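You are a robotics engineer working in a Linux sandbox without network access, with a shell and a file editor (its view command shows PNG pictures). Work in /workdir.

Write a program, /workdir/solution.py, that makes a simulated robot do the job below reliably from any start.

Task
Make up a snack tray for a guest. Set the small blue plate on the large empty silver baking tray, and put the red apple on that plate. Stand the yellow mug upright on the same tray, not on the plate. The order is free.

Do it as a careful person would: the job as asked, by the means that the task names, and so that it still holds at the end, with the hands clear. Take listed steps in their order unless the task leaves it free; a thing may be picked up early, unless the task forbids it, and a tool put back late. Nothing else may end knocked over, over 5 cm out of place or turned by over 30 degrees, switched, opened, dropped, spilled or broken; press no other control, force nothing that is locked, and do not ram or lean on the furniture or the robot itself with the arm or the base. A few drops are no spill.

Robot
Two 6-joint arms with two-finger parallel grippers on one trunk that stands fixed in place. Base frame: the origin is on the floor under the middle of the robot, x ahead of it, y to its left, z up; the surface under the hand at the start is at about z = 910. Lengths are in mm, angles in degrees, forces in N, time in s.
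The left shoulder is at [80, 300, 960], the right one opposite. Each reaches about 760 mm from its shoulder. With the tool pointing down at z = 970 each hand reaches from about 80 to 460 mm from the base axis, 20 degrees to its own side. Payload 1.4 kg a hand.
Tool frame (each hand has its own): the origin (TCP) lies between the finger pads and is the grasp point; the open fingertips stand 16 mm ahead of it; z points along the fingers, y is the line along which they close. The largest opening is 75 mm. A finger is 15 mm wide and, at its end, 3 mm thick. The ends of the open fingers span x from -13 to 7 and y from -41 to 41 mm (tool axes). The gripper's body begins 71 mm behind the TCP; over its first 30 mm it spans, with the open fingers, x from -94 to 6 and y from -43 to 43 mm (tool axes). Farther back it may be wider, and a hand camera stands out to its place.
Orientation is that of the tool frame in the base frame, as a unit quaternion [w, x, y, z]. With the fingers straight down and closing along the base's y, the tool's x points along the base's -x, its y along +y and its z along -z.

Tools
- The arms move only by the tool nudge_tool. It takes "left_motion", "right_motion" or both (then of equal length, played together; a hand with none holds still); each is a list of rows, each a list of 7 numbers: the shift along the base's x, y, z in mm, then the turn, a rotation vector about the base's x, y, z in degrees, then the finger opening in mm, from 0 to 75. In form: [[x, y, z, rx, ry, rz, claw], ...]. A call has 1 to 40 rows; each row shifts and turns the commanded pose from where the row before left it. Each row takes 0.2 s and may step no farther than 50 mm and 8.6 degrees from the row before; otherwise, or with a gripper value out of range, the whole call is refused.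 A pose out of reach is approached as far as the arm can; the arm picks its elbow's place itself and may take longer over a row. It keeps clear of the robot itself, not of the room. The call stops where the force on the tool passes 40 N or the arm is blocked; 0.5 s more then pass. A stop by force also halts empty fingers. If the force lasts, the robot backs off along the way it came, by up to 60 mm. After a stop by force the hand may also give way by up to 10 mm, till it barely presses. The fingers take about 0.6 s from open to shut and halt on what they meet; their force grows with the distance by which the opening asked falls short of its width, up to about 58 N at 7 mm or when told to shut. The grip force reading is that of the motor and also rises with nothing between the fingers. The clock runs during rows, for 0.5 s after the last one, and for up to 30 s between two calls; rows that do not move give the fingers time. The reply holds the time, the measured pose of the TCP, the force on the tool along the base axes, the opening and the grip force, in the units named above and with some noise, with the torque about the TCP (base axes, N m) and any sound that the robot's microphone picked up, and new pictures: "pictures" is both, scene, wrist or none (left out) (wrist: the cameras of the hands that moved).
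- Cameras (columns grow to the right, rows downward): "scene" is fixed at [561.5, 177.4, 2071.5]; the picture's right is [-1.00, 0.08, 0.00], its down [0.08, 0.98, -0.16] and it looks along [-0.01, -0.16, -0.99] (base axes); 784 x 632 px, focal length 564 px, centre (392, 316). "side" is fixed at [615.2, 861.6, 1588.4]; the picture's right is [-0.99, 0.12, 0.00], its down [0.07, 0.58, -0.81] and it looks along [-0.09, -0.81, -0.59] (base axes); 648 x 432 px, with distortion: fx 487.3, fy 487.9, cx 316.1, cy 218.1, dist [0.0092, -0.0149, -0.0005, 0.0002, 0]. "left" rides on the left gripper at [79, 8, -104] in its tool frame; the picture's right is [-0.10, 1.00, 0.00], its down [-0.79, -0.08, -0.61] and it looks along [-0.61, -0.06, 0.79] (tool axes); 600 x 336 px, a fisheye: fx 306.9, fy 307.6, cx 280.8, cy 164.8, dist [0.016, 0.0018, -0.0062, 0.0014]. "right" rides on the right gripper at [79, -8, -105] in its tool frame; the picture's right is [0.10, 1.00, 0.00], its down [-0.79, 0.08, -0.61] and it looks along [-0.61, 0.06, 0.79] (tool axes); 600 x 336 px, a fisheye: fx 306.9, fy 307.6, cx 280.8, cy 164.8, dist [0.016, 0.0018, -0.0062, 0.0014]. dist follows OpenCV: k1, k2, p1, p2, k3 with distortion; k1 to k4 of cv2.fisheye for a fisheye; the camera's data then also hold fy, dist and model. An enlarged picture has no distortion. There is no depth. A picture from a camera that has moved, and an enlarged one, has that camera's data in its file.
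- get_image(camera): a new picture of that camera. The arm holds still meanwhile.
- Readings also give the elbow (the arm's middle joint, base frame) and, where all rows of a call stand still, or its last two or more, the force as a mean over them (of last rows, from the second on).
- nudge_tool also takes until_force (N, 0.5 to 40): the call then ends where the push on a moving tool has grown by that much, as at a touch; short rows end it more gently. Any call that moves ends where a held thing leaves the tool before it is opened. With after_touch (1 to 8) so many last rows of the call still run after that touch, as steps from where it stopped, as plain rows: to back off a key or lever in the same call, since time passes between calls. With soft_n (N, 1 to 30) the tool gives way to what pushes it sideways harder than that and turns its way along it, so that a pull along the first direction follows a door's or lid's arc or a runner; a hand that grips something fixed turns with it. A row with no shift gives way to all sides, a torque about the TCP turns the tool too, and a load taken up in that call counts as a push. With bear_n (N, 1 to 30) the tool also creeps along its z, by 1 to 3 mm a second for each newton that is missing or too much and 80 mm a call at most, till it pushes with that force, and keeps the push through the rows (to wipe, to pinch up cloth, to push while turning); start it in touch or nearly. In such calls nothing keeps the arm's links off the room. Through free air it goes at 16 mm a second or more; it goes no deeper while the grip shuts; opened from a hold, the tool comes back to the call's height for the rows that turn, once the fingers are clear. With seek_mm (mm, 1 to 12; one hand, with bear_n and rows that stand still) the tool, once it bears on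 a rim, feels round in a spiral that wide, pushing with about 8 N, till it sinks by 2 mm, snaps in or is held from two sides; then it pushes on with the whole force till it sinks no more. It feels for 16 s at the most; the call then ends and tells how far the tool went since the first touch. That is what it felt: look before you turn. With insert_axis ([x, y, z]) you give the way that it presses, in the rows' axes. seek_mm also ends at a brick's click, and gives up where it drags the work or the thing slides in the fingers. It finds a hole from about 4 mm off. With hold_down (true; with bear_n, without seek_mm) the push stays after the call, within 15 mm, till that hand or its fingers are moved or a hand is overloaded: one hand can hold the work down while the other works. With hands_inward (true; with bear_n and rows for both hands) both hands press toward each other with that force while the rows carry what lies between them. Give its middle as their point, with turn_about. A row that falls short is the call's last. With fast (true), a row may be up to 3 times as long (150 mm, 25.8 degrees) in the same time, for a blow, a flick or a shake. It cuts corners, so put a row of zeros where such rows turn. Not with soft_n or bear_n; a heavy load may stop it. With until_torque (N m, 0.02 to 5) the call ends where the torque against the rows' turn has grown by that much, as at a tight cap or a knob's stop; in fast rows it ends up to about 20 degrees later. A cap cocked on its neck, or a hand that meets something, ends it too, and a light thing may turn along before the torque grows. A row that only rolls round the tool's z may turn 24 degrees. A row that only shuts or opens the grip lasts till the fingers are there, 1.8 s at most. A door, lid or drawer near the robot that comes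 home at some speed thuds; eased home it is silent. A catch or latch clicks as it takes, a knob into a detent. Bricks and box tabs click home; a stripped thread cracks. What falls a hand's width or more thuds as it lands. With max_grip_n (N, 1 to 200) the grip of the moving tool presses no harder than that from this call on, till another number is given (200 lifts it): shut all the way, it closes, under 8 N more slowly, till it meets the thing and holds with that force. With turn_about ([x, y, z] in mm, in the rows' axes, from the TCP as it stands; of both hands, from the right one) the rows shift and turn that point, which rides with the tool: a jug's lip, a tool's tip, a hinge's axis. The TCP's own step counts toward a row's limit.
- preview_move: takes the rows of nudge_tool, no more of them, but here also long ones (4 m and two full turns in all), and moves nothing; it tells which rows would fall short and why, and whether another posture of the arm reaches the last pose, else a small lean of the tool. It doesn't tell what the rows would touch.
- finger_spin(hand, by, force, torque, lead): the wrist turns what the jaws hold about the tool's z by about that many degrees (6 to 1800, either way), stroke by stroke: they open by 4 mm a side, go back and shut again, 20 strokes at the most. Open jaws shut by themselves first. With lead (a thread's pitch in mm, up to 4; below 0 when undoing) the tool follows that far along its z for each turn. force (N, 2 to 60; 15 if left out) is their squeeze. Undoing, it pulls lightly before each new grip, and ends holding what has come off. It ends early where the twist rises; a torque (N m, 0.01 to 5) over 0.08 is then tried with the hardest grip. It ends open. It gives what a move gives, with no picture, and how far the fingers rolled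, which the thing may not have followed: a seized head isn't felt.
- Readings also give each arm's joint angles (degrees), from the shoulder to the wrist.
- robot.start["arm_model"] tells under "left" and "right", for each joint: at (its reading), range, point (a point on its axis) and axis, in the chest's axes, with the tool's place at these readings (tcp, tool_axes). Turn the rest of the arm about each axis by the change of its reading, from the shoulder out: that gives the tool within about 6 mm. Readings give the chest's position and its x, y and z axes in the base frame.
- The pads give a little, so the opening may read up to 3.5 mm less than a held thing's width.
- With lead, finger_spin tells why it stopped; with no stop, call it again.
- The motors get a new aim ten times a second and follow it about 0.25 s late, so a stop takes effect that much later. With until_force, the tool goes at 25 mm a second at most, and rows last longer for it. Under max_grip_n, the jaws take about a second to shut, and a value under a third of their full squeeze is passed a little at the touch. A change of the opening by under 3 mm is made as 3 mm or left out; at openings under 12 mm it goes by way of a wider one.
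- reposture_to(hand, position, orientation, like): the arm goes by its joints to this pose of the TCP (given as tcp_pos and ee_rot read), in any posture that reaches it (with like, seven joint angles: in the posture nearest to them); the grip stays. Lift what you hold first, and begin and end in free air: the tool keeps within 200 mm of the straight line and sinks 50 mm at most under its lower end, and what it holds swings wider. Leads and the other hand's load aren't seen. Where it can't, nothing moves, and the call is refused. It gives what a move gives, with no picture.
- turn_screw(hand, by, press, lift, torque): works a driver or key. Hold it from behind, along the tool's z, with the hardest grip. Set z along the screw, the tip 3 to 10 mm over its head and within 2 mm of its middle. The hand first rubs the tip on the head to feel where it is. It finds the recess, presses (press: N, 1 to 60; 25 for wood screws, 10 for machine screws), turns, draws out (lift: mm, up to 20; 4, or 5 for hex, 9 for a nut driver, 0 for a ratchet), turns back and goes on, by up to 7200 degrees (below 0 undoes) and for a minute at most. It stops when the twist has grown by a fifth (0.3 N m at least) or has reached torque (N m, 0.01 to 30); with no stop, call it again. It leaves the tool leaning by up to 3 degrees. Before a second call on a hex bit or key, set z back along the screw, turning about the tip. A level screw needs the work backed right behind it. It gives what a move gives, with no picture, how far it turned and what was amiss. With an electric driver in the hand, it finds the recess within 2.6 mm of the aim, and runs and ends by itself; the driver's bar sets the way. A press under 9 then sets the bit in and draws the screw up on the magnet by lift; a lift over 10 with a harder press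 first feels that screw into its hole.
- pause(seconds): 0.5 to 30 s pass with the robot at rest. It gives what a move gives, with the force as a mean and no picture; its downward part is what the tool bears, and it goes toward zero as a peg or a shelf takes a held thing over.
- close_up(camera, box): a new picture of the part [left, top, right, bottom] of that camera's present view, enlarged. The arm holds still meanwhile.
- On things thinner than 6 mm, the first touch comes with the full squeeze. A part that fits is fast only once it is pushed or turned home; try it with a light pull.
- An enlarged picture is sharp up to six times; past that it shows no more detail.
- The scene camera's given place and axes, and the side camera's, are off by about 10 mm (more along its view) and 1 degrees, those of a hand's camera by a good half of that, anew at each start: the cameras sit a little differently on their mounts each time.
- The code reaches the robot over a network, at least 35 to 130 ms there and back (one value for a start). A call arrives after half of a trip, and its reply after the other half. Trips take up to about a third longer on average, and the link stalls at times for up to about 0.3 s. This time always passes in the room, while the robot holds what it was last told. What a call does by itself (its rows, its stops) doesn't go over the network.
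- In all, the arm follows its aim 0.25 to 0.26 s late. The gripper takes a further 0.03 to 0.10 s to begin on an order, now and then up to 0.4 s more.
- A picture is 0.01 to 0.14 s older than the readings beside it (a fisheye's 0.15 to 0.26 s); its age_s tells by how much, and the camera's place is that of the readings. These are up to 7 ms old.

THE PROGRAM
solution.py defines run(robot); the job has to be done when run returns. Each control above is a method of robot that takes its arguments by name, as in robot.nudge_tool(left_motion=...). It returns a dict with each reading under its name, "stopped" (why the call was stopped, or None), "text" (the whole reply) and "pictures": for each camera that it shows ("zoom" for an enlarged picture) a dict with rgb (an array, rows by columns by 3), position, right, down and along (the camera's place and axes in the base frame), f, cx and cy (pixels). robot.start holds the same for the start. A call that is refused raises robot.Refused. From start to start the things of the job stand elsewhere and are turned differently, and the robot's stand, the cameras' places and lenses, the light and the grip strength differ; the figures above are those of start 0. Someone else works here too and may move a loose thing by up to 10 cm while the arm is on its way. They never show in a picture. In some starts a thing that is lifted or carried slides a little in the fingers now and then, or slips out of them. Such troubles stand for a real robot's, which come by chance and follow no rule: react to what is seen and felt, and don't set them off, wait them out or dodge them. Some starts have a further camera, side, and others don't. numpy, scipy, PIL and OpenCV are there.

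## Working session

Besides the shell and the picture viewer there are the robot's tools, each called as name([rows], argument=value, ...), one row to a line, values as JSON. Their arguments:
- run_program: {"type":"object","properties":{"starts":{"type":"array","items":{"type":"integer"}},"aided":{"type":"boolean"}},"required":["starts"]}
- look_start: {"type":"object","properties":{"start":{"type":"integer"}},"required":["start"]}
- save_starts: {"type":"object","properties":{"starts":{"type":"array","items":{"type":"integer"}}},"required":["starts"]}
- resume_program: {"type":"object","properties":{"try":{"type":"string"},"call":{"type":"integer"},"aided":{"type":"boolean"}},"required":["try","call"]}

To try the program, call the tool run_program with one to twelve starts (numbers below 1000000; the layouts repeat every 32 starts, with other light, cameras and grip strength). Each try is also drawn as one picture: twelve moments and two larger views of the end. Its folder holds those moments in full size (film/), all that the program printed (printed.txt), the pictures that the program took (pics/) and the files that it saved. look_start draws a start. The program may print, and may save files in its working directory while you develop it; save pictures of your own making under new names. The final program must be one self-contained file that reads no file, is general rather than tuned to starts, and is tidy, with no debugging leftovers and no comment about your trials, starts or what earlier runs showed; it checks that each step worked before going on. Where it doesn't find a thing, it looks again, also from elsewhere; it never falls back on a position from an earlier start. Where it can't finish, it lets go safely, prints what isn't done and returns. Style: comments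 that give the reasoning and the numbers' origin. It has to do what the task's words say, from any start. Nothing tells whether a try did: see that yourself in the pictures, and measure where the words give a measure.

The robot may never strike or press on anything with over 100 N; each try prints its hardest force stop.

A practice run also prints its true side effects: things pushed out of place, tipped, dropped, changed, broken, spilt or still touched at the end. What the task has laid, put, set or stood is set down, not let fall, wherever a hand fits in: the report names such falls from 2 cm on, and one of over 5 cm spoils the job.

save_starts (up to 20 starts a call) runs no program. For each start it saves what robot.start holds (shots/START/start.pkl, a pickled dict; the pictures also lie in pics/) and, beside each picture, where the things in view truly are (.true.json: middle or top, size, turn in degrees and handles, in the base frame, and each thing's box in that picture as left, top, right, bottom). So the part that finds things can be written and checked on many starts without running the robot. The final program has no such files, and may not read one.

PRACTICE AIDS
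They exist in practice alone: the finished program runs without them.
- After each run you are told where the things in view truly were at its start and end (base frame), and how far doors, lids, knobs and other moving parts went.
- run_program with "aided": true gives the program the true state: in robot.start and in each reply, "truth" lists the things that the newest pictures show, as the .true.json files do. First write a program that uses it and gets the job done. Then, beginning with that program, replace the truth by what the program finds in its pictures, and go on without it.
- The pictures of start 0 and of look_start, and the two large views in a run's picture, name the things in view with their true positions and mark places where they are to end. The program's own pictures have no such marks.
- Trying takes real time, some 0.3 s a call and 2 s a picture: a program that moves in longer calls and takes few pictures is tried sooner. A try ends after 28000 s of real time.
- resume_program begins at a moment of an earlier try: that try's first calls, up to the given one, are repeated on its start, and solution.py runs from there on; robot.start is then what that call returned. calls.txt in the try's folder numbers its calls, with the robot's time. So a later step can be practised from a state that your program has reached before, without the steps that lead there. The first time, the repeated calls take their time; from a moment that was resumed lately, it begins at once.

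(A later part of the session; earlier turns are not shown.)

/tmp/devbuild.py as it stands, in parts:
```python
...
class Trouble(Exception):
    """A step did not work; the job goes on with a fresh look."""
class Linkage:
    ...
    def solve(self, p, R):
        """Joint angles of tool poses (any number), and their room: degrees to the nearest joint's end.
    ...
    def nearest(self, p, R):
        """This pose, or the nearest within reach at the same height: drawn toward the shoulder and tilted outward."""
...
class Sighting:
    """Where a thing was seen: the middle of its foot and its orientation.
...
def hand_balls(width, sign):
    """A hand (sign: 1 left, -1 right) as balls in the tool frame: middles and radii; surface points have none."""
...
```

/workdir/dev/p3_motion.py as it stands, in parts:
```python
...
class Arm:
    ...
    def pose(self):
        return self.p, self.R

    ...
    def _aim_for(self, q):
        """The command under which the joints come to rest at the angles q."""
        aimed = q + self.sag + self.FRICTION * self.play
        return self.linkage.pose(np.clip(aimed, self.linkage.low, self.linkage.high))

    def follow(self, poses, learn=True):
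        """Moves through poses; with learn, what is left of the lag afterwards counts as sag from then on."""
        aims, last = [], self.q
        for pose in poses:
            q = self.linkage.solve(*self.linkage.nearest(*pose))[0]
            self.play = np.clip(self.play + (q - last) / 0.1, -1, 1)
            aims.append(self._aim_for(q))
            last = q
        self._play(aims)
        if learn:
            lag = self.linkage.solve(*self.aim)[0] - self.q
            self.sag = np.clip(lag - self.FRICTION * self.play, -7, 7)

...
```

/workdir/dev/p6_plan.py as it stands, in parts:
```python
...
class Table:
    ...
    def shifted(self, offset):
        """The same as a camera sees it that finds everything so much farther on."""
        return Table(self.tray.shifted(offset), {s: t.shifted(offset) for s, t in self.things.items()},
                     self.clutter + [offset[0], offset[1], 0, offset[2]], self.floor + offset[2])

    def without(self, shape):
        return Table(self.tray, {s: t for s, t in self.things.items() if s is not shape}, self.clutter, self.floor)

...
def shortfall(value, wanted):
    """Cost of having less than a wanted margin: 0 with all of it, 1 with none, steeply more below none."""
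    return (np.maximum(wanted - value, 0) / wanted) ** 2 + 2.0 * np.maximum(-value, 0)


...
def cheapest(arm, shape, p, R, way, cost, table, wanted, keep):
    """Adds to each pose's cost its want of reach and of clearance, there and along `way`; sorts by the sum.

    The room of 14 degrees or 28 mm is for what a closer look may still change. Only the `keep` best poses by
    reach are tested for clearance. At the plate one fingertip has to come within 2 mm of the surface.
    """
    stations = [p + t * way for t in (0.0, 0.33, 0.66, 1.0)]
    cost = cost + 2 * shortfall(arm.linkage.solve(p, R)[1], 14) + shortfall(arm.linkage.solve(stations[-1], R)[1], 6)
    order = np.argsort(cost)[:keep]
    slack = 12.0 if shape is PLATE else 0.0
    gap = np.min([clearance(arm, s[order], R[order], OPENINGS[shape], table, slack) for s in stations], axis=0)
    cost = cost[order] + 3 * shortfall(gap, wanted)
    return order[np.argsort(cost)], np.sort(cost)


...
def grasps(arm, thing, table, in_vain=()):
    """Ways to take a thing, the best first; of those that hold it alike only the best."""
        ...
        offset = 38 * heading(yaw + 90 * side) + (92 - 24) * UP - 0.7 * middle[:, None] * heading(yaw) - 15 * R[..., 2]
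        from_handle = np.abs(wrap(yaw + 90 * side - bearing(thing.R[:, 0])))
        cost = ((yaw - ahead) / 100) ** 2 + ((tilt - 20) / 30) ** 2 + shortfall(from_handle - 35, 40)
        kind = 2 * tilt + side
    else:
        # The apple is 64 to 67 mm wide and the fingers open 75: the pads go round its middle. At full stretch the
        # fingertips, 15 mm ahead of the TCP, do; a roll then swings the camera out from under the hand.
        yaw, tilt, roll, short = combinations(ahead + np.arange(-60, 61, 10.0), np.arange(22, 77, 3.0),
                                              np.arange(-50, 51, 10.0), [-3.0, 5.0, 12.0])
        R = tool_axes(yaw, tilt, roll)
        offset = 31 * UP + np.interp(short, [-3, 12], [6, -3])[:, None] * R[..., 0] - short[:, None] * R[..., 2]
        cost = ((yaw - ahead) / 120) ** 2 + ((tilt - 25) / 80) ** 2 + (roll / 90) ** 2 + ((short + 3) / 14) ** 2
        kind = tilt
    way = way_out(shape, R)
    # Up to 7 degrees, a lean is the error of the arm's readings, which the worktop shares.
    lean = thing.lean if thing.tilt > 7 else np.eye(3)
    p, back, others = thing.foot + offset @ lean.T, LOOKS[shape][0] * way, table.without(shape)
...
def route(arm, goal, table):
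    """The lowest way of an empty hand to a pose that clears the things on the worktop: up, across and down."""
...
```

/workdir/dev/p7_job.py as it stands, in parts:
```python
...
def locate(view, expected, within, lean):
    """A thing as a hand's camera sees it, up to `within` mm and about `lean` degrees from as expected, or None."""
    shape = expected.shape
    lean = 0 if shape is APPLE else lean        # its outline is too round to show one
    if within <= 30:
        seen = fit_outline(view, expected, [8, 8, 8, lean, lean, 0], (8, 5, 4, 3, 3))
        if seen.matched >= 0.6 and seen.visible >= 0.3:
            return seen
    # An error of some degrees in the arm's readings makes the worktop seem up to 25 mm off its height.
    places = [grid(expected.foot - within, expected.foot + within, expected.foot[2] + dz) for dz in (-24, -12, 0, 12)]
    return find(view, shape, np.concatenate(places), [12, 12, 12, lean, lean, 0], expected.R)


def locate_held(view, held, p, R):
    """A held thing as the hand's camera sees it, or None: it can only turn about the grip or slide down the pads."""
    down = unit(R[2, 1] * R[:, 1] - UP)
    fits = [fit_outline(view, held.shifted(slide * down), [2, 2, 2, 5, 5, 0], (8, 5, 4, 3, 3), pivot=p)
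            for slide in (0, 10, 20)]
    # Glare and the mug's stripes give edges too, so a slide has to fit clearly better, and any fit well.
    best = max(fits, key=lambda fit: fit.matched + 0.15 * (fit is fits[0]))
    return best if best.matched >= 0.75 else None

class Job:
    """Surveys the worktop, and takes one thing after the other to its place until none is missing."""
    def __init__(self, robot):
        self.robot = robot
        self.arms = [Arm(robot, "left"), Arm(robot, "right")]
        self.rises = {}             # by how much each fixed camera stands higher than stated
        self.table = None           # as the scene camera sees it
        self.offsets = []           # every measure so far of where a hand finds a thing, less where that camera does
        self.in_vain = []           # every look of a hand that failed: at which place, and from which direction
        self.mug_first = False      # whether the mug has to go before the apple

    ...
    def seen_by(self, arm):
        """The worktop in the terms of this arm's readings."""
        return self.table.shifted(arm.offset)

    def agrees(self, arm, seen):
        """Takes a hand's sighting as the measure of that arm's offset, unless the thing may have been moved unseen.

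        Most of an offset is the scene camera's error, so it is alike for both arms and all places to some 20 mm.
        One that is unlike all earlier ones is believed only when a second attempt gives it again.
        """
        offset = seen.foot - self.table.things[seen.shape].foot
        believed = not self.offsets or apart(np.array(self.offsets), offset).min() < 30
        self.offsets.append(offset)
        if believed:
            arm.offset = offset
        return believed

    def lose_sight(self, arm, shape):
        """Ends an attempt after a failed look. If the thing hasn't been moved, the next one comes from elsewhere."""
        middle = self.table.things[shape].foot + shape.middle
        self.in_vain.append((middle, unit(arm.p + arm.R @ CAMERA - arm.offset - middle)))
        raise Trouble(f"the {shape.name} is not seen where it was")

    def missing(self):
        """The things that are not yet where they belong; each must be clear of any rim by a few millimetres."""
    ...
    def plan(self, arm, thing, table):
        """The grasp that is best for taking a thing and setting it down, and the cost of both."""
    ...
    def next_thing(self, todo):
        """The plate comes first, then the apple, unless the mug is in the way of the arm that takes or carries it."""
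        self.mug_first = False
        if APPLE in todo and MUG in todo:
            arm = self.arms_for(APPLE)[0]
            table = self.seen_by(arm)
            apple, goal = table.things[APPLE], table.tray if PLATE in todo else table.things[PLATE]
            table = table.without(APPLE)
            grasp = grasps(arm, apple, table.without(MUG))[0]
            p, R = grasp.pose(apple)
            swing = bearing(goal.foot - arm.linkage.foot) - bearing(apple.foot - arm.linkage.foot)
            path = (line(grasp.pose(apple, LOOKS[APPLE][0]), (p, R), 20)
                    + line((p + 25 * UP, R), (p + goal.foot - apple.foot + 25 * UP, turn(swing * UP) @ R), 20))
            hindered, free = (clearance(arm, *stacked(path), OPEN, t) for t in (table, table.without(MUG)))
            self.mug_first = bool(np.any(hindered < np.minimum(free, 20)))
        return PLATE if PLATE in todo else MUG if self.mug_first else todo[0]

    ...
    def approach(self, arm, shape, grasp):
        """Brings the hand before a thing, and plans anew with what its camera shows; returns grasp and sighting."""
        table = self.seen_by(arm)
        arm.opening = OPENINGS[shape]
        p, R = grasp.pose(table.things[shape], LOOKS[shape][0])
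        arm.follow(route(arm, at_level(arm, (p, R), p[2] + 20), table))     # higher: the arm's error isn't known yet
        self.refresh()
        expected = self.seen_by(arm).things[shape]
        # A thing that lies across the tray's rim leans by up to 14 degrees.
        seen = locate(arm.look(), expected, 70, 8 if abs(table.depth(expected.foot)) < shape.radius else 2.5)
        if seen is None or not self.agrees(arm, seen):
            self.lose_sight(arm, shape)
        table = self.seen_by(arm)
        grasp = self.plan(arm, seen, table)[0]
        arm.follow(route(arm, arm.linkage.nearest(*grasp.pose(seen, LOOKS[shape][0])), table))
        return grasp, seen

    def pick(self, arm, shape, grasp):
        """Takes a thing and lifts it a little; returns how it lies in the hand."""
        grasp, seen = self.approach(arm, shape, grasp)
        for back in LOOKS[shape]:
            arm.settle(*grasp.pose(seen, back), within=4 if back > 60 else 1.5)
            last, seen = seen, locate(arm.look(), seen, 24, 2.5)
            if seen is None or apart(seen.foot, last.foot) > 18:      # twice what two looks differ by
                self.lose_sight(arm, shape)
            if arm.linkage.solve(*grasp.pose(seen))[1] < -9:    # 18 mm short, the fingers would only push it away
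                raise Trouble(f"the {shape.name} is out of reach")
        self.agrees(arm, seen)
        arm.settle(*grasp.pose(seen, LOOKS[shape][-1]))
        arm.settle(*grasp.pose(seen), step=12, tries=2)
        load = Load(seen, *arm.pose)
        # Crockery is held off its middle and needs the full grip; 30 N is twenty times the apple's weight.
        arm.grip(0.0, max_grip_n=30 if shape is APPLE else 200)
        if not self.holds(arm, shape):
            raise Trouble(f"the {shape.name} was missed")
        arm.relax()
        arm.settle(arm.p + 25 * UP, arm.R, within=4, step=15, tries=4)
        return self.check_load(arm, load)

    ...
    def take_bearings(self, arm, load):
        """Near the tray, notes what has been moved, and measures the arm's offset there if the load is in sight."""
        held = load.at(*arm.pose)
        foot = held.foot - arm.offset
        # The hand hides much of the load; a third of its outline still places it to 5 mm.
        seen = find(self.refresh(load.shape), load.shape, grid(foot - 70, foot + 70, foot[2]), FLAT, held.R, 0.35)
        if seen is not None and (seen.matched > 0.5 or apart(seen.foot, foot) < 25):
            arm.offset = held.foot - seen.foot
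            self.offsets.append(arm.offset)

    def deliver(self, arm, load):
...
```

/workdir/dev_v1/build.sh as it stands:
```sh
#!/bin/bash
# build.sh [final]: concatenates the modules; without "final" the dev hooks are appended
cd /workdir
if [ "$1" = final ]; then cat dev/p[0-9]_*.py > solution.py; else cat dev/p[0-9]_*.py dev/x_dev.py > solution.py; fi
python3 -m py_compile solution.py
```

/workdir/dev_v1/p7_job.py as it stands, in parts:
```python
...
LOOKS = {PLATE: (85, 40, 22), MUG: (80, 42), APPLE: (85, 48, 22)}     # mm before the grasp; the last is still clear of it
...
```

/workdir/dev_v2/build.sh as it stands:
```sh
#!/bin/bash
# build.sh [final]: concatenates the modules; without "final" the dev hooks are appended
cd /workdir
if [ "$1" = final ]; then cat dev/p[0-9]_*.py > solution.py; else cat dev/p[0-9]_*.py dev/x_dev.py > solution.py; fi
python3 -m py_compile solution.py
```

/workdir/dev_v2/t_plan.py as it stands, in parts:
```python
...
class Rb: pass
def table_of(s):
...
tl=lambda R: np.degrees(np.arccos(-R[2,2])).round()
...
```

resume_program(try="029_start425", call=92, aided=true)

```text
start 425: the program ran to its end; ended at 137 s after 31 calls; force stops 0; side effects: keeper is still touched; picture: runs/033_start425/film.png
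truly, at the start (base frame, mm): small plate middle [508.0, -397.0, 934.0], turned 128.0 degrees; baking tray middle [525.0, 95.0, 919.0], turned 85.0 degrees; eating apple middle [783.0, 256.0, 940.0], turned 80.0 degrees; mug middle [553.0, 442.0, 956.0], turned 21.0 degrees; granite worktop saver middle [580.0, -350.0, 917.0], turned -178.0 degrees; crockery cupboard left door middle [394.0, 312.0, 498.0], turned to 0.0 degrees (shut 0.0, open 100.0); sink cupboard left door middle [132.0, -562.0, 498.0], turned to 0.0 degrees (shut 0.0, open 84.0)
truly, at the end (base frame, mm): small plate middle [556.0, 174.0, 924.0], turned -177.0 degrees; baking tray middle [525.0, 95.0, 919.0], turned 85.0 degrees; eating apple middle [795.0, 240.0, 959.0], turned 91.0 degrees; mug middle [553.0, 442.0, 956.0], turned 21.0 degrees; lettuce heart middle [778.0, 420.0, 933.0], turned -180.0 degrees; granite worktop saver middle [580.0, -350.0, 917.0], turned -178.0 degrees; potted succulent middle [1072.0, 475.0, 1155.0], turned -152.0 degrees; potted succulent middle [1072.0, -5.0, 1155.0], turned -172.0 degrees
truly, parts that move: crockery cupboard left door turns from 0 (shut) to 100 (open) degrees: 0 at the start, 0 to 0 on the way, 0 at the end; sink cupboard left door turns from 0 (shut) to 84 (open) degrees: 0 at the start, 0 to 0 on the way, 0 at the end
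dict_keys(['stopped', 'text', 'taken', 'truth', 'pictures']) taken
None [694. 991.] [794.0, 940.0]
None [694. 990.] [794.0, 940.0]
None [694. 988.] [794.0, 940.0]
None [693. 986.] [793.0, 941.0]
None [693. 985.] [793.0, 942.0]
None [693. 984.] [793.0, 944.0]
None [692. 984.] [794.0, 947.0]
None [693. 984.] [794.0, 950.0]
None [693. 984.] [794.0, 953.0]
None [693. 985.] [795.0, 956.0]
None [693. 987.] [795.0, 958.0]
None [693. 988.] [795.0, 959.0]
None [693. 988.] [795.0, 959.0]
None [693. 988.] [795.0, 959.0]
None [693. 988.] [795.0, 959.0]
None [693. 988.] [795.0, 959.0]
None [693. 988.] [795.0, 959.0]
None [693. 988.] [795.0, 959.0]
None [693. 988.] [795.0, 959.0]
None [693. 988.] [795.0, 959.0]
None [693. 988.] [795.0, 959.0]
None [693. 988.] [795.0, 959.0]
None [693. 988.] [795.0, 959.0]
None [693. 988.] [795.0, 959.0]
None [693. 988.] [795.0, 959.0]
None [693. 988.] [795.0, 959.0]
None [693. 988.] [795.0, 959.0]
None [693. 988.] [795.0, 959.0]
None [693. 988.] [795.0, 959.0]
None [693. 988.] [795.0, 959.0]
137.3
```

```bash
cd /workdir; for s in 416 419 420 422 423; do grep -B6 -A5 "TROUBLE" runs/029_start$s/log.txt | grep "SURVEY\|TROUBLE\|locate\|CHANGED" | cut -c1-175; echo; done; grep -B8 -A3 TROUBLE runs/029_start424/log.txt | cut -c1-175
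```

```text
19  v1 locate plate [ 556.4 -347.6  906.8] d [-11.1  -7.8 -17.2] up [ 2.2 -0. ] m0.96 v0.81 tool [-14.1  -0.3 155.5] w19.6 
21  v2 locate plate [ 479.8 -403.   908.7] d [-76.5 -55.3   1.8] up [2.4 0.7] m1.00 v0.72 tool [-65.9  -2.7  86.1] w19.6 
21 TROUBLE the plate is not seen where it was
29 v3 SURVEY tray [649.8 126.9 910. ] 1 m1.00 | plate [ 487.2 -391.9  924. ] m0.82 | mug [474.1 418.7 910. ] m0.83 h160 | apple [579.9 377.2 910. ] m0.90 clutter 109

77  v11 locate mug [442.4 390.6 903.5] d [13.3  7.3 -6.5] up [ 1.3 -0.2] m0.90 v0.88 tool [ 19.6 -37.1 142.1] w40.0 
79  v12 locate mug [442.3 391.7 905.6] d [-0.1  1.1  2.1] up [ 1.1 -0.5] m0.89 v0.87 tool [ 21.7 -35.9 111.8] w40.0 
82  v13 locate mug NONE 
82 TROUBLE the mug is not seen where it was
87 v14 SURVEY tray [530.1  97.7 910. ] 13 m1.00 | plate [567.2 130.5 914. ] m1.00 | mug [517.1 360.1 910. ] m0.94 h-130 | apple [627.3 453.9 910. ] m1.00 clutter 135

23  v1 locate plate [ 584.3 -428.3  921. ] d [17.6 10.7 -3. ] up [-1.1  1.4] m1.00 v0.69 tool [  7.7  24.  167.9] w19.9 
25  v2 locate plate [ 555.4 -377.6  912.3] d [-28.9  50.7  -8.8] up [-2.7  2.5] m1.00 v0.52 tool [ 40.1   5.5 115.6] w19.9 
25 TROUBLE the plate is not seen where it was
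33 v3 SURVEY tray [550.4  48.5 910. ] -1 m1.00 | plate [ 526.1 -376.2  924. ] m0.87 | mug [539.3 258.1 910. ] m0.62 h85 | apple [653.5 340.7 910. ] m1.00 clutter 145

128  v16 locate mug [379.9 257.5 912.3] d [ 5.  -0.3 -6.9] up [ 0.7 -0.1] m0.84 v0.83 tool [ 27.4 -36.5 139.2] w41.0 
131  v17 locate mug [380.4 257.1 912.3] d [ 0.5 -0.4  0. ] up [0.2 0.5] m0.82 v0.86 tool [ 23.4 -36.7 115.4] w41.0 
133  v18 locate mug NONE 
133 TROUBLE the mug is not seen where it was
139 v19 SURVEY tray [538.1 -20.5 910. ] 2 m0.97 | plate [580.3   4.4 914. ] m0.96 | mug [366.  178.4 910. ] m0.88 h-25 | apple [585.3  -1.  919. ] m1.00 clutter 148

125 v18 SURVEY tray [531.3  64.7 910. ] 12 m0.87 | plate [588.4  84.5 914. ] m0.98 | mug [448.7  47.8 914. ] m0.70 h120 | apple [646.4 407.6 910. ] m1.00 clutter 132
133 v19 CHANGED tray [531.3  64.7 910. ] 12 m0.87 | plate [588.4  84.5 914. ] m0.98 | mug [448.7  47.8 914. ] m0.70 h120 | apple [619.2 413.8 910. ] m0.80
136  v20 locate apple [635.3 479.3 889.9] d [  8.8  54.3 -30.8] up [-0. -0.] m0.65 v0.39 tool [ 46.2  64.6 115.9] w74.8 
136 TROUBLE the apple is not seen where it was
141 v21 SURVEY tray [531.2  64.1 910. ] 12 m0.77 | plate [588.3  84.5 914. ] m0.99 | mug [448.8  47.6 914. ] m0.71 h120 | apple [574.3 425.  910. ] m0.92 clutter 135

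138 PLAN left apple mug_first False cost 0.45 0.45 tilt 52.0 yaw 13 y [-0.2  1.   0. ]
142  v20 locate apple [680.1 331.5 919.5] d [-1.2  3.5 -0.1] up [ 0. -0.] m0.91 v1.00 tool [-0.7  3.9 90.9] w75.0 
146  v21 locate apple [679.8 329.6 918.2] d [-0.4 -1.9 -1.3] up [ 0. -0.] m0.92 v1.00 tool [ 1.7 -1.5 53.3] w75.0 
148  v22 locate apple [679.5 328.7 918.2] d [-0.2 -0.9  0. ] up [ 0. -0.] m0.91 v1.00 tool [-0.7 -1.  28.6] w75.0 
148    offset [ 8.  11.6  8.2] 
149    apple in tool [-1.1  0.8  4.9]
151    grip 0.0 63.3 28.5 [675.9 327.6 950.8]
156    TEXT ['stopped in row 1 (left hand): the held thing left the tool; the commanded pose is now the measured one']
156 TROUBLE the left arm stopped: stopped in row 1 (left hand): the held thing left the tool; the commanded pose is now the measured one
156 recover at [685.7 326.6 990.7] 18.3 
158    grip 75.0 75.0 0.1 [685.7 328.9 990.8]
164    move 16 to [ 222.6  393.9 1064.3] tilt 34.0 err [ 0.2 -0.2  2. ] zmax 1106.0
```

```bash
cd /workdir; python3 - <<'E'
p='dev/p7_job.py'; s=open(p).read()
old='''        table = self.seen_by(arm)
        grasp = self.plan(arm, seen, table)[0]
        arm.follow(route(arm, arm.linkage.nearest(*grasp.pose(seen, LOOKS[shape][0])), table))
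        return grasp, seen

    def pick(self, arm, shape, grasp):
        """Takes a thing and lifts it a little; returns how it lies in the hand."""
        grasp, seen = self.approach(arm, shape, grasp)
'''
new='''        return seen

    def line_up(self, arm, seen):
        """Plans the grasp anew for a thing as the hand sees it, and goes to where that grasp begins."""
        table = self.seen_by(arm)
        grasp = self.plan(arm, seen, table)[0]
        arm.follow(route(arm, arm.linkage.nearest(*grasp.pose(seen, LOOKS[seen.shape][0])), table))
        return grasp

    def pick(self, arm, shape, grasp):
        """Takes a thing and lifts it a little; returns how it lies in the hand."""
        seen = self.approach(arm, shape, grasp)
        grasp = self.line_up(arm, seen)
'''
assert old in s; s=s.replace(old,new)
s=s.replace('''"""Brings the hand before a thing, and plans anew with what its camera shows; returns grasp and sighting."""''','''"""Brings the hand before a thing; returns where its camera sees it."""''')
old='''            if arm.linkage.solve(*grasp.pose(seen))[1] < -9:    # 18 mm short, the fingers would only push it away
                raise Trouble(f"the {shape.name} is out of reach")
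'''
new='''            # The first look may be 10 mm off, which at full stretch can call for another grasp.
            if back == LOOKS[shape][0] and arm.linkage.solve(*grasp.pose(seen))[1] < 4:
                grasp = self.line_up(arm, seen)
            if arm.linkage.solve(*grasp.pose(seen))[1] < -5:    # so far short, the fingers would only push it away
                raise Trouble(f"the {shape.name} is out of reach")
'''
assert old in s; s=s.replace(old,new)
old='''        if believed:
            arm.offset = offset
        return believed
'''
new='''        if believed:
            self.measured(arm, offset)
        return believed

    def measured(self, arm, offset):
        """Sets an arm's offset. Its level part also serves the other arm, until that has measured its own."""
        self.unmeasured.discard(arm)
        for other in self.unmeasured:
            other.offset = offset * [1, 1, 0]
        arm.offset = offset
'''
assert old in s; s=s.replace(old,new)
old='''            arm.offset = held.foot - seen.foot
            self.offsets.append(arm.offset)
'''
new='''            self.measured(arm, held.foot - seen.foot)
            self.offsets.append(arm.offset)
'''
assert old in s; s=s.replace(old,new)
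old='''        self.in_vain = []  '''
new='''        self.unmeasured = set(self.arms)    # the arms that have no such measure of their own yet
        self.in_vain = []  '''
assert old in s; s=s.replace(old,new)
open(p,'w').write(s)

p='dev/p3_motion.py'; s=open(p).read()
old='''            aims.append(self._aim_for(q))
            last = q
'''
new='''            # Near full stretch a short way turns the elbow far, and a brisk turn sets the soft arm swinging by
            # 30 mm. It may turn by a degree a row at a bend of 14 degrees, by 9 at three times that.
            bend = max(min(q[2], last[2]) - self.linkage.straight, 14)
            parts = int(abs(q[2] - last[2]) / (bend / 14) ** 2) + 1
            aims += [self._aim_for(last + (q - last) * (k + 1) / parts) for k in range(parts)]
            last = q
'''
assert old in s; s=s.replace(old,new)
open(p,'w').write(s)
E
cat > dev/t_reach.py <<'E'
exec(open('dev/t_plan.py').read().split("def one")[0])
rb=Rb(); rb.start=pickle.load(open('shots/9/start.pkl','rb')); job=Job(rb); arm=job.arms[0]
table=table_of(9).without(APPLE); table.things[PLATE]=Sighting(PLATE,np.array([550,175,914.]),np.eye(3))
for dz in (0,25):
  for D in (600,630,660,680,695,704,712,720,728,736,744):
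    t=table.shifted(np.array([0,0,dz])); th=Sighting(APPLE,np.array([80+D,256,910.+dz]),np.eye(3))
    g=grasps(arm,th,t)[0]; p,R=g.pose(th); q,room=arm.linkage.solve(p,R)
    m,r=hand_balls(OPEN,1); gaps=t.gap(p+m@R.T)-r
    print(dz,D,f'cost {g.cost:.1f} tilt {tl(R)} roll {np.degrees(np.arcsin(R[2,1]/np.sin(np.radians(tl(R))))):.0f} ahead {(R.T@(th.foot+APPLE.middle-p))[2]:.0f} room {room:.1f} bend {q[2]-13.8:.0f} finger {gaps[:-6].min():.0f} cam {gaps[-6:].min():.0f}')
E
OMP_NUM_THREADS=1 python3 dev/t_reach.py
```

```text
0 600 cost 0.4 tilt 49.0 roll 0 ahead 6 room 13.6 bend 39 finger 15 cam 14
0 630 cost 0.8 tilt 52.0 roll 10 ahead 6 room 10.3 bend 34 finger 13 cam 14
0 660 cost 1.3 tilt 58.0 roll 20 ahead 6 room 9.0 bend 32 finger 8 cam 10
0 680 cost 1.9 tilt 64.0 roll 30 ahead 13 room 13.2 bend 38 finger 9 cam 9
0 695 cost 2.6 tilt 64.0 roll 30 ahead 13 room 5.9 bend 27 finger 9 cam 9
0 704 cost 3.5 tilt 64.0 roll 30 ahead 13 room 1.6 bend 16 finger 9 cam 9
0 712 cost 3.8 tilt 70.0 roll 40 ahead 12 room 9.0 bend 32 finger 3 cam 3
0 720 cost 4.3 tilt 70.0 roll 40 ahead 12 room 5.1 bend 25 finger 3 cam 3
0 728 cost 5.2 tilt 70.0 roll 40 ahead 12 room 1.2 bend 15 finger 3 cam 3
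0 736 cost 17.4 tilt 73.0 roll 50 ahead 12 room 3.1 bend 20 finger -2 cam 6
0 744 cost 20.2 tilt 76.0 roll 50 ahead 12 room 1.4 bend 16 finger -2 cam -0
25 600 cost 0.7 tilt 49.0 roll 0 ahead 6 room 8.8 bend 32 finger 15 cam 14
25 630 cost 1.0 tilt 55.0 roll 10 ahead 6 room 11.8 bend 36 finger 13 cam 11
25 660 cost 1.8 tilt 61.0 roll 20 ahead 13 room 11.6 bend 36 finger 15 cam 10
25 680 cost 2.1 tilt 64.0 roll 30 ahead 13 room 9.6 bend 33 finger 9 cam 9
25 695 cost 3.3 tilt 64.0 roll 30 ahead 13 room 2.4 bend 19 finger 9 cam 9
25 704 cost 3.7 tilt 70.0 roll 40 ahead 12 room 10.0 bend 34 finger 3 cam 3
25 712 cost 4.1 tilt 70.0 roll 40 ahead 12 room 6.2 bend 27 finger 3 cam 3
25 720 cost 4.9 tilt 70.0 roll 40 ahead 12 room 2.3 bend 18 finger 3 cam 3
25 728 cost 15.4 tilt 70.0 roll 50 ahead 12 room 0.5 bend 12 finger -1 cam 13
25 736 cost 18.0 tilt 73.0 roll 50 ahead 12 room 0.7 bend 13 finger -2 cam 6
25 744 cost 22.2 tilt 76.0 roll 50 ahead 12 room 0.5 bend 12 finger -2 cam -0
```

```bash
cd /workdir; python3 - <<'E'
p='dev/p6_plan.py'; s=open(p).read()
old='''np.arange(-50, 51, 10.0), [-3.0, 5.0, 12.0])'''
new='''np.arange(-50, 51, 5.0), [-3.0, 3.0, 7.0, 10.0])'''
assert old in s; s=s.replace(old,new)
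old='''    cost = cost + 2 * shortfall(arm.linkage.solve(p, R)[1], 14) + shortfall(arm.linkage.solve(stations[-1], R)[1], 6)
'''
new='''    room = arm.linkage.solve(p, R)[1]
    cost = cost + 2 * shortfall(room, 14) + 3 * shortfall(room, 6) + shortfall(arm.linkage.solve(stations[-1], R)[1], 6)
'''
assert old in s; s=s.replace(old,new)
open(p,'w').write(s)
E
time OMP_NUM_THREADS=1 python3 dev/t_reach.py
```

```text
0 600 cost 0.4 tilt 49.0 roll -5 ahead 4 room 14.5 bend 40 finger 12 cam 14
0 630 cost 0.7 tilt 52.0 roll 10 ahead 4 room 10.3 bend 34 finger 11 cam 13
0 660 cost 1.2 tilt 58.0 roll 20 ahead 8 room 9.3 bend 32 finger 10 cam 12
0 680 cost 2.0 tilt 64.0 roll 30 ahead 11 room 12.7 bend 37 finger 7 cam 7
0 695 cost 2.8 tilt 64.0 roll 30 ahead 11 room 5.5 bend 26 finger 7 cam 7
0 704 cost 3.4 tilt 67.0 roll 35 ahead 10 room 6.9 bend 28 finger 4 cam 4
0 712 cost 4.1 tilt 70.0 roll 40 ahead 10 room 8.4 bend 31 finger 2 cam 1
0 720 cost 4.9 tilt 70.0 roll 40 ahead 10 room 4.4 bend 24 finger 2 cam 1
0 728 cost 8.1 tilt 70.0 roll 40 ahead 10 room 0.5 bend 12 finger 2 cam 1
0 736 cost 14.5 tilt 73.0 roll 45 ahead 10 room 1.4 bend 16 finger -1 cam -0
0 744 cost 29.3 tilt 76.0 roll 50 ahead 10 room 1.7 bend 17 finger -3 cam -2
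25 600 cost 0.5 tilt 49.0 roll -5 ahead 4 room 9.7 bend 33 finger 12 cam 14
25 630 cost 1.0 tilt 55.0 roll 10 ahead 4 room 11.8 bend 36 finger 12 cam 10
25 660 cost 1.4 tilt 61.0 roll 25 ahead 11 room 12.2 bend 37 finger 10 cam 11
25 680 cost 2.2 tilt 64.0 roll 30 ahead 11 room 9.2 bend 32 finger 7 cam 7
25 695 cost 3.2 tilt 67.0 roll 35 ahead 10 room 8.1 bend 30 finger 4 cam 4
25 704 cost 4.0 tilt 70.0 roll 40 ahead 10 room 9.4 bend 33 finger 2 cam 1
25 712 cost 4.5 tilt 70.0 roll 40 ahead 10 room 5.6 bend 26 finger 2 cam 1
25 720 cost 6.9 tilt 70.0 roll 40 ahead 10 room 1.7 bend 16 finger 2 cam 1
25 728 cost 13.1 tilt 73.0 roll 45 ahead 10 room 2.9 bend 20 finger -1 cam -0
25 736 cost 28.7 tilt 76.0 roll 50 ahead 10 room 2.4 bend 19 finger -3 cam -2
25 744 cost 34.7 tilt 76.0 roll 50 ahead 10 room -0.3 bend 8 finger -3 cam -2
real	0m6.140s
user	0m5.437s
sys	0m0.700s
```

```bash
cd /workdir; sed -i 's/\[1\] < -5:    # so far short/[1] < -4:    # so far short/' dev/p7_job.py; dev/build.sh; time OMP_NUM_THREADS=1 python3 dev/t_plan.py $(seq 0 31) | sed 's/.*| l\(A.*\)| l.*/\1/; s/.*| l\(A.*\)/\1/' | cut -c1-62 | paste - - 
```

```text
A c0.2 t43 g16 r55 h42/2 c0.1 t49 g18 r18 d82 sep33 3s	A c0.2 t43 g16 r17 h43/3 c0.0 t43 g16 r32 d82 sep51 1s
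A c0.5 t52 g14 r10 h41/3 c0.0 t52 g14 r33 d82 sep33 2s	A c0.2 t43 g16 r14 h41/3 c0.0 t43 g16 r33 d92 sep40 1s
A c0.3 t46 g17 r17 h41/3 c0.0 t46 g17 r30 d82 sep37 1s	A c0.2 t40 g16 r17 h41/3 c0.0 t40 g16 r23 d82 sep33 2s
A c0.3 t52 g16 r18 h41/2 c0.0 t52 g15 r39 d82 	A c0.2 t40 g16 r13 h41/3 c0.0 t40 g16 r25 d82 sep48 1s
A c0.3 t46 g17 r13 h43/2 c0.0 t46 g17 r30 d82 sep33 1s	A c3.3 t67 g4 r7 h43/2 c0.8 t62 g14 r33 d82 
A c0.2 t37 g16 r17 h41/2 c0.0 t37 g16 r51 d82 sep42 2s	A c0.3 t46 g17 r17 h41/2 c0.0 t46 g17 r13 d82 
A c0.3 t46 g17 r37 h41/3 c0.0 t46 g17 r12 d82 sep33 2s	A c0.2 t43 g16 r30 h41/3 c0.0 t43 g16 r15 d82 sep35 2s
A c0.3 t52 g16 r47 h43/3 c0.8 t59 g11 r11 d72 sep28 3s	A c0.2 t43 g16 r50 h43/3 c0.0 t43 g16 r17 d82 sep34 2s
A c1.6 t61 g7 r11 h41/3 c0.9 t61 g7 r16 d77 	A c0.3 t46 g17 r15 h41/2 c0.0 t46 g17 r38 d82 
A c0.3 t46 g17 r19 h41/3 c0.0 t46 g17 r27 d82 sep34 1s	A c0.3 t46 g17 r66 h43/2 c0.7 t53 g11 r13 d72 sep28 3s
A c0.3 t46 g17 r57 h41/2 c0.0 t46 g17 r15 d82 	A c1.0 t55 g7 r12 h43/3 c0.0 t55 g14 r71 d82 
A c0.3 t46 g17 r32 h43/2 c0.0 t46 g17 r18 d82 	A c0.2 t34 g16 r14 h41/3 c0.0 t34 g16 r13 d82 sep60 1s
A c1.1 t58 g10 r11 h42/2 c0.2 t52 g12 r25 d82 	A c0.3 t49 g17 r28 h41/3 c0.0 t49 g14 r18 d82 sep31 2s
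A c0.3 t52 g16 r17 h41/2 c0.0 t52 g13 r39 d82 sep34 1s	A c0.3 t49 g17 r35 h41/3 c0.0 t49 g14 r18 d82 sep28 2s
A c0.3 t46 g17 r41 h41/2 c0.0 t46 g17 r14 d82 sep36 2s	A c0.2 t43 g16 r35 h41/2 c0.0 t43 g16 r15 d82 
A c0.2 t43 g16 r28 h43/2 c0.0 t43 g16 r13 d82 sep33 2s	A c0.3 t49 g17 r34 h41/3 c0.2 t49 g14 r11 d78 sep31 2s
real	0m29.205s
user	0m53.411s
sys	0m3.391s
```

run_program(starts=[361,393,457,489,521,553,368,376], aided=true)

```text
start 361: the program ran to its end; ended at 317 s after 170 calls; force stops 0; side effects: none; picture: runs/034_start361/film.png
truly, at the start (base frame, mm): small plate middle [508.0, -397.0, 934.0], turned 128.0 degrees; baking tray middle [525.0, 95.0, 919.0], turned 85.0 degrees; eating apple middle [783.0, 256.0, 940.0], turned 80.0 degrees; mug middle [553.0, 442.0, 956.0], turned 21.0 degrees; granite worktop saver middle [580.0, -350.0, 917.0], turned -178.0 degrees; crockery cupboard left door middle [394.0, 312.0, 498.0], turned to 0.0 degrees (shut 0.0, open 100.0); sink cupboard left door middle [132.0, -562.0, 498.0], turned to 0.0 degrees (shut 0.0, open 84.0)
truly, at the end (base frame, mm): small plate middle [545.0, 176.0, 924.0], turned -176.0 degrees; baking tray middle [525.0, 95.0, 919.0], turned 85.0 degrees; eating apple middle [878.0, 267.0, 940.0], turned 109.0 degrees; mug middle [486.0, 40.0, 960.0], turned -36.0 degrees; granite worktop saver middle [580.0, -350.0, 917.0], turned -178.0 degrees
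truly, parts that move: crockery cupboard left door turns from 0 (shut) to 100 (open) degrees: 0 at the start, 0 to 0 on the way, 0 at the end; sink cupboard left door turns from 0 (shut) to 84 (open) degrees: 0 at the start, 0 to 0 on the way, 0 at the end
Looking again: the apple is out of reach
Looking again: the apple is out of reach
Looking again: the apple is out of reach
Looking again: the apple is out of reach
Looking again: the apple is out of reach
Looking again: the apple is out of reach
Looking again: the apple is out of reach
Not done: the apple is not on the plate.

start 393: the program ran to its end; ended at 242 s after 172 calls; force stops 0; side effects: keeper tipped; picture: runs/034_start393/film.png
truly, at the start (base frame, mm): small plate middle [508.0, -397.0, 934.0], turned 128.0 degrees; baking tray middle [525.0, 95.0, 919.0], turned 85.0 degrees; eating apple middle [783.0, 256.0, 940.0], turned 80.0 degrees; mug middle [553.0, 442.0, 956.0], turned 21.0 degrees; granite worktop saver middle [580.0, -350.0, 917.0], turned -178.0 degrees; crockery cupboard left door middle [394.0, 312.0, 498.0], turned to 0.0 degrees (shut 0.0, open 100.0); sink cupboard left door middle [132.0, -562.0, 498.0], turned to 0.0 degrees (shut 0.0, open 84.0)
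truly, at the end (base frame, mm): small plate middle [558.0, 178.0, 924.0], turned 180.0 degrees; baking tray middle [525.0, 95.0, 919.0], turned 85.0 degrees; eating apple middle [566.0, 171.0, 950.0], turned 142.0 degrees; mug middle [502.0, 48.0, 960.0], turned -28.0 degrees; granite worktop saver middle [580.0, -350.0, 917.0], turned -178.0 degrees
truly, parts that move: crockery cupboard left door turns from 0 (shut) to 100 (open) degrees: 0 at the start, 0 to 0 on the way, 0 at the end; sink cupboard left door turns from 0 (shut) to 84 (open) degrees: 0 at the start, 0 to 0 on the way, 0 at the end
Looking again: the plate is not seen where it was
Looking again: the left arm stopped: stopped in row 23 (left hand): the held thing left the tool; the commanded pose is now the measured one
The snack tray is made up.

start 457: the program ran to its end; ended at 266 s after 177 calls; force stops 0; side effects: none; picture: runs/034_start457/film.png
truly, at the start (base frame, mm): small plate middle [508.0, -397.0, 934.0], turned 128.0 degrees; baking tray middle [525.0, 95.0, 919.0], turned 85.0 degrees; eating apple middle [783.0, 256.0, 940.0], turned 80.0 degrees; mug middle [553.0, 442.0, 956.0], turned 21.0 degrees; granite worktop saver middle [580.0, -350.0, 917.0], turned -178.0 degrees; crockery cupboard left door middle [394.0, 312.0, 498.0], turned to 0.0 degrees (shut 0.0, open 100.0); sink cupboard left door middle [132.0, -562.0, 498.0], turned to 0.0 degrees (shut 0.0, open 84.0)
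truly, at the end (base frame, mm): small plate middle [551.0, 162.0, 924.0], turned 173.0 degrees; baking tray middle [525.0, 95.0, 919.0], turned 85.0 degrees; eating apple middle [561.0, 157.0, 949.0], turned 88.0 degrees; mug middle [476.0, 21.0, 960.0], turned -7.0 degrees; granite worktop saver middle [580.0, -350.0, 917.0], turned -178.0 degrees
truly, parts that move: crockery cupboard left door turns from 0 (shut) to 100 (open) degrees: 0 at the start, 0 to 0 on the way, 0 at the end; sink cupboard left door turns from 0 (shut) to 84 (open) degrees: 0 at the start, 0 to 0 on the way, 0 at the end
Looking again: the plate is not seen where it was
Looking again: the left arm stopped: stopped in row 9 (left hand): the held thing left the tool; the commanded pose is now the measured one
Looking again: the mug is not seen where it was
The snack tray is made up.

start 489: the program ran to its end; ended at 231 s after 157 calls; force stops 0; side effects: none; picture: runs/034_start489/film.png
truly, at the start (base frame, mm): small plate middle [508.0, -397.0, 934.0], turned 128.0 degrees; baking tray middle [525.0, 95.0, 919.0], turned 85.0 degrees; eating apple middle [783.0, 256.0, 940.0], turned 80.0 degrees; mug middle [553.0, 442.0, 956.0], turned 21.0 degrees; granite worktop saver middle [580.0, -350.0, 917.0], turned -178.0 degrees; crockery cupboard left door middle [394.0, 312.0, 498.0], turned to 0.0 degrees (shut 0.0, open 100.0); sink cupboard left door middle [132.0, -562.0, 498.0], turned to 0.0 degrees (shut 0.0, open 84.0)
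truly, at the end (base frame, mm): small plate middle [545.0, 182.0, 924.0], turned -175.0 degrees; baking tray middle [525.0, 95.0, 919.0], turned 85.0 degrees; eating apple middle [552.0, 177.0, 949.0], turned 51.0 degrees; mug middle [488.0, 45.0, 960.0], turned -35.0 degrees; granite worktop saver middle [580.0, -350.0, 917.0], turned -178.0 degrees
truly, parts that move: crockery cupboard left door turns from 0 (shut) to 100 (open) degrees: 0 at the start, 0 to 0 on the way, 0 at the end; sink cupboard left door turns from 0 (shut) to 84 (open) degrees: 0 at the start, 0 to 0 on the way, 0 at the end
Looking again: the left arm stopped: stopped in row 5 (left hand): the held thing left the tool; the commanded pose is now the measured one
The snack tray is made up.

start 521: the program ran to its end; ended at 196 s after 132 calls; force stops 0; side effects: none; picture: runs/034_start521/film.png
truly, at the start (base frame, mm): small plate middle [508.0, -397.0, 934.0], turned 128.0 degrees; baking tray middle [525.0, 95.0, 919.0], turned 85.0 degrees; eating apple middle [783.0, 256.0, 940.0], turned 80.0 degrees; mug middle [553.0, 442.0, 956.0], turned 21.0 degrees; granite worktop saver middle [580.0, -350.0, 917.0], turned -178.0 degrees; crockery cupboard left door middle [394.0, 312.0, 498.0], turned to 0.0 degrees (shut 0.0, open 100.0); sink cupboard left door middle [132.0, -562.0, 498.0], turned to 0.0 degrees (shut 0.0, open 84.0)
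truly, at the end (base frame, mm): small plate middle [558.0, 175.0, 924.0], turned -176.0 degrees; baking tray middle [525.0, 95.0, 919.0], turned 85.0 degrees; eating apple middle [561.0, 171.0, 949.0], turned 83.0 degrees; mug middle [499.0, 61.0, 960.0], turned -23.0 degrees; granite worktop saver middle [580.0, -350.0, 917.0], turned -178.0 degrees
truly, parts that move: crockery cupboard left door turns from 0 (shut) to 100 (open) degrees: 0 at the start, 0 to 0 on the way, 0 at the end; sink cupboard left door turns from 0 (shut) to 84 (open) degrees: 0 at the start, 0 to 0 on the way, 0 at the end
The snack tray is made up.

start 553: the program ran to its end; ended at 200 s after 141 calls; force stops 0; side effects: none; picture: runs/034_start553/film.png
truly, at the start (base frame, mm): small plate middle [508.0, -397.0, 934.0], turned 128.0 degrees; baking tray middle [525.0, 95.0, 919.0], turned 85.0 degrees; eating apple middle [783.0, 256.0, 940.0], turned 80.0 degrees; mug middle [553.0, 442.0, 956.0], turned 21.0 degrees; granite worktop saver middle [580.0, -350.0, 917.0], turned -178.0 degrees; crockery cupboard left door middle [394.0, 312.0, 498.0], turned to 0.0 degrees (shut 0.0, open 100.0); sink cupboard left door middle [132.0, -562.0, 498.0], turned to 0.0 degrees (shut 0.0, open 84.0)
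truly, at the end (base frame, mm): small plate middle [545.0, 178.0, 924.0], turned -175.0 degrees; baking tray middle [525.0, 95.0, 919.0], turned 85.0 degrees; eating apple middle [553.0, 171.0, 949.0], turned 53.0 degrees; mug middle [484.0, 36.0, 960.0], turned -31.0 degrees; granite worktop saver middle [580.0, -350.0, 917.0], turned -178.0 degrees
truly, parts that move: crockery cupboard left door turns from 0 (shut) to 100 (open) degrees: 0 at the start, 0 to 0 on the way, 0 at the end; sink cupboard left door turns from 0 (shut) to 84 (open) degrees: 0 at the start, 0 to 0 on the way, 0 at the end
The snack tray is made up.

start 368: the program ran to its end; ended at 177 s after 127 calls; force stops 0; side effects: none; picture: runs/034_start368/film.png
truly, at the start (base frame, mm): small plate middle [490.0, -401.0, 934.0], turned -5.0 degrees; baking tray middle [596.0, -121.0, 919.0], turned -178.0 degrees; eating apple middle [731.0, 139.0, 940.0], turned -58.0 degrees; mug middle [433.0, 325.0, 956.0], turned 134.0 degrees; granite worktop saver middle [580.0, -500.0, 917.0], turned -178.0 degrees; crockery cupboard left door middle [394.0, 162.0, 498.0], turned to 0.0 degrees (shut 0.0, open 100.0); sink cupboard left door middle [132.0, -712.0, 498.0], turned to 0.0 degrees (shut 0.0, open 84.0); wrapped biscuit middle [663.0, -368.0, 937.0], turned -160.0 degrees; wrapped biscuit middle [665.0, -365.0, 928.0], turned -120.0 degrees
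truly, at the end (base frame, mm): small plate middle [619.0, -98.0, 924.0], turned 28.0 degrees; baking tray middle [596.0, -121.0, 919.0], turned -178.0 degrees; eating apple middle [614.0, -100.0, 949.0], turned -77.0 degrees; mug middle [462.0, -59.0, 960.0], turned 135.0 degrees; granite worktop saver middle [580.0, -500.0, 917.0], turned -178.0 degrees
truly, parts that move: crockery cupboard left door turns from 0 (shut) to 100 (open) degrees: 0 at the start, 0 to 0 on the way, 0 at the end; sink cupboard left door turns from 0 (shut) to 84 (open) degrees: 0 at the start, 0 to 0 on the way, 0 at the end; crockery cupboard right door turns from 0 (shut) to 88 (open) degrees: 0 at the start, 0 to 0 on the way, 0 at the end
The snack tray is made up.

start 376: the program ran to its end; ended at 178 s after 126 calls; force stops 0; side effects: none; picture: runs/034_start376/film.png
truly, at the start (base frame, mm): small plate middle [490.0, -287.0, 934.0], turned -4.0 degrees; baking tray middle [624.0, 85.0, 919.0], turned -177.0 degrees; eating apple middle [738.0, 310.0, 940.0], turned -118.0 degrees; mug middle [426.0, 322.0, 956.0], turned 20.0 degrees; granite worktop saver middle [580.0, -350.0, 917.0], turned -178.0 degrees; wrapped biscuit middle [663.0, -218.0, 937.0], turned -160.0 degrees; wrapped biscuit middle [665.0, -215.0, 928.0], turned -120.0 degrees; crockery cupboard right door middle [394.0, -204.0, 498.0], turned to 0.0 degrees (shut 0.0, open 88.0)
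truly, at the end (base frame, mm): small plate middle [654.0, 112.0, 924.0], turned 9.0 degrees; baking tray middle [624.0, 85.0, 919.0], turned -177.0 degrees; eating apple middle [657.0, 107.0, 949.0], turned -126.0 degrees; mug middle [533.0, 53.0, 960.0], turned -14.0 degrees; granite worktop saver middle [580.0, -350.0, 917.0], turned -178.0 degrees
truly, parts that move: crockery cupboard right door turns from 0 (shut) to 88 (open) degrees: 0 at the start, 0 to 0 on the way, 0 at the end
The snack tray is made up.
```

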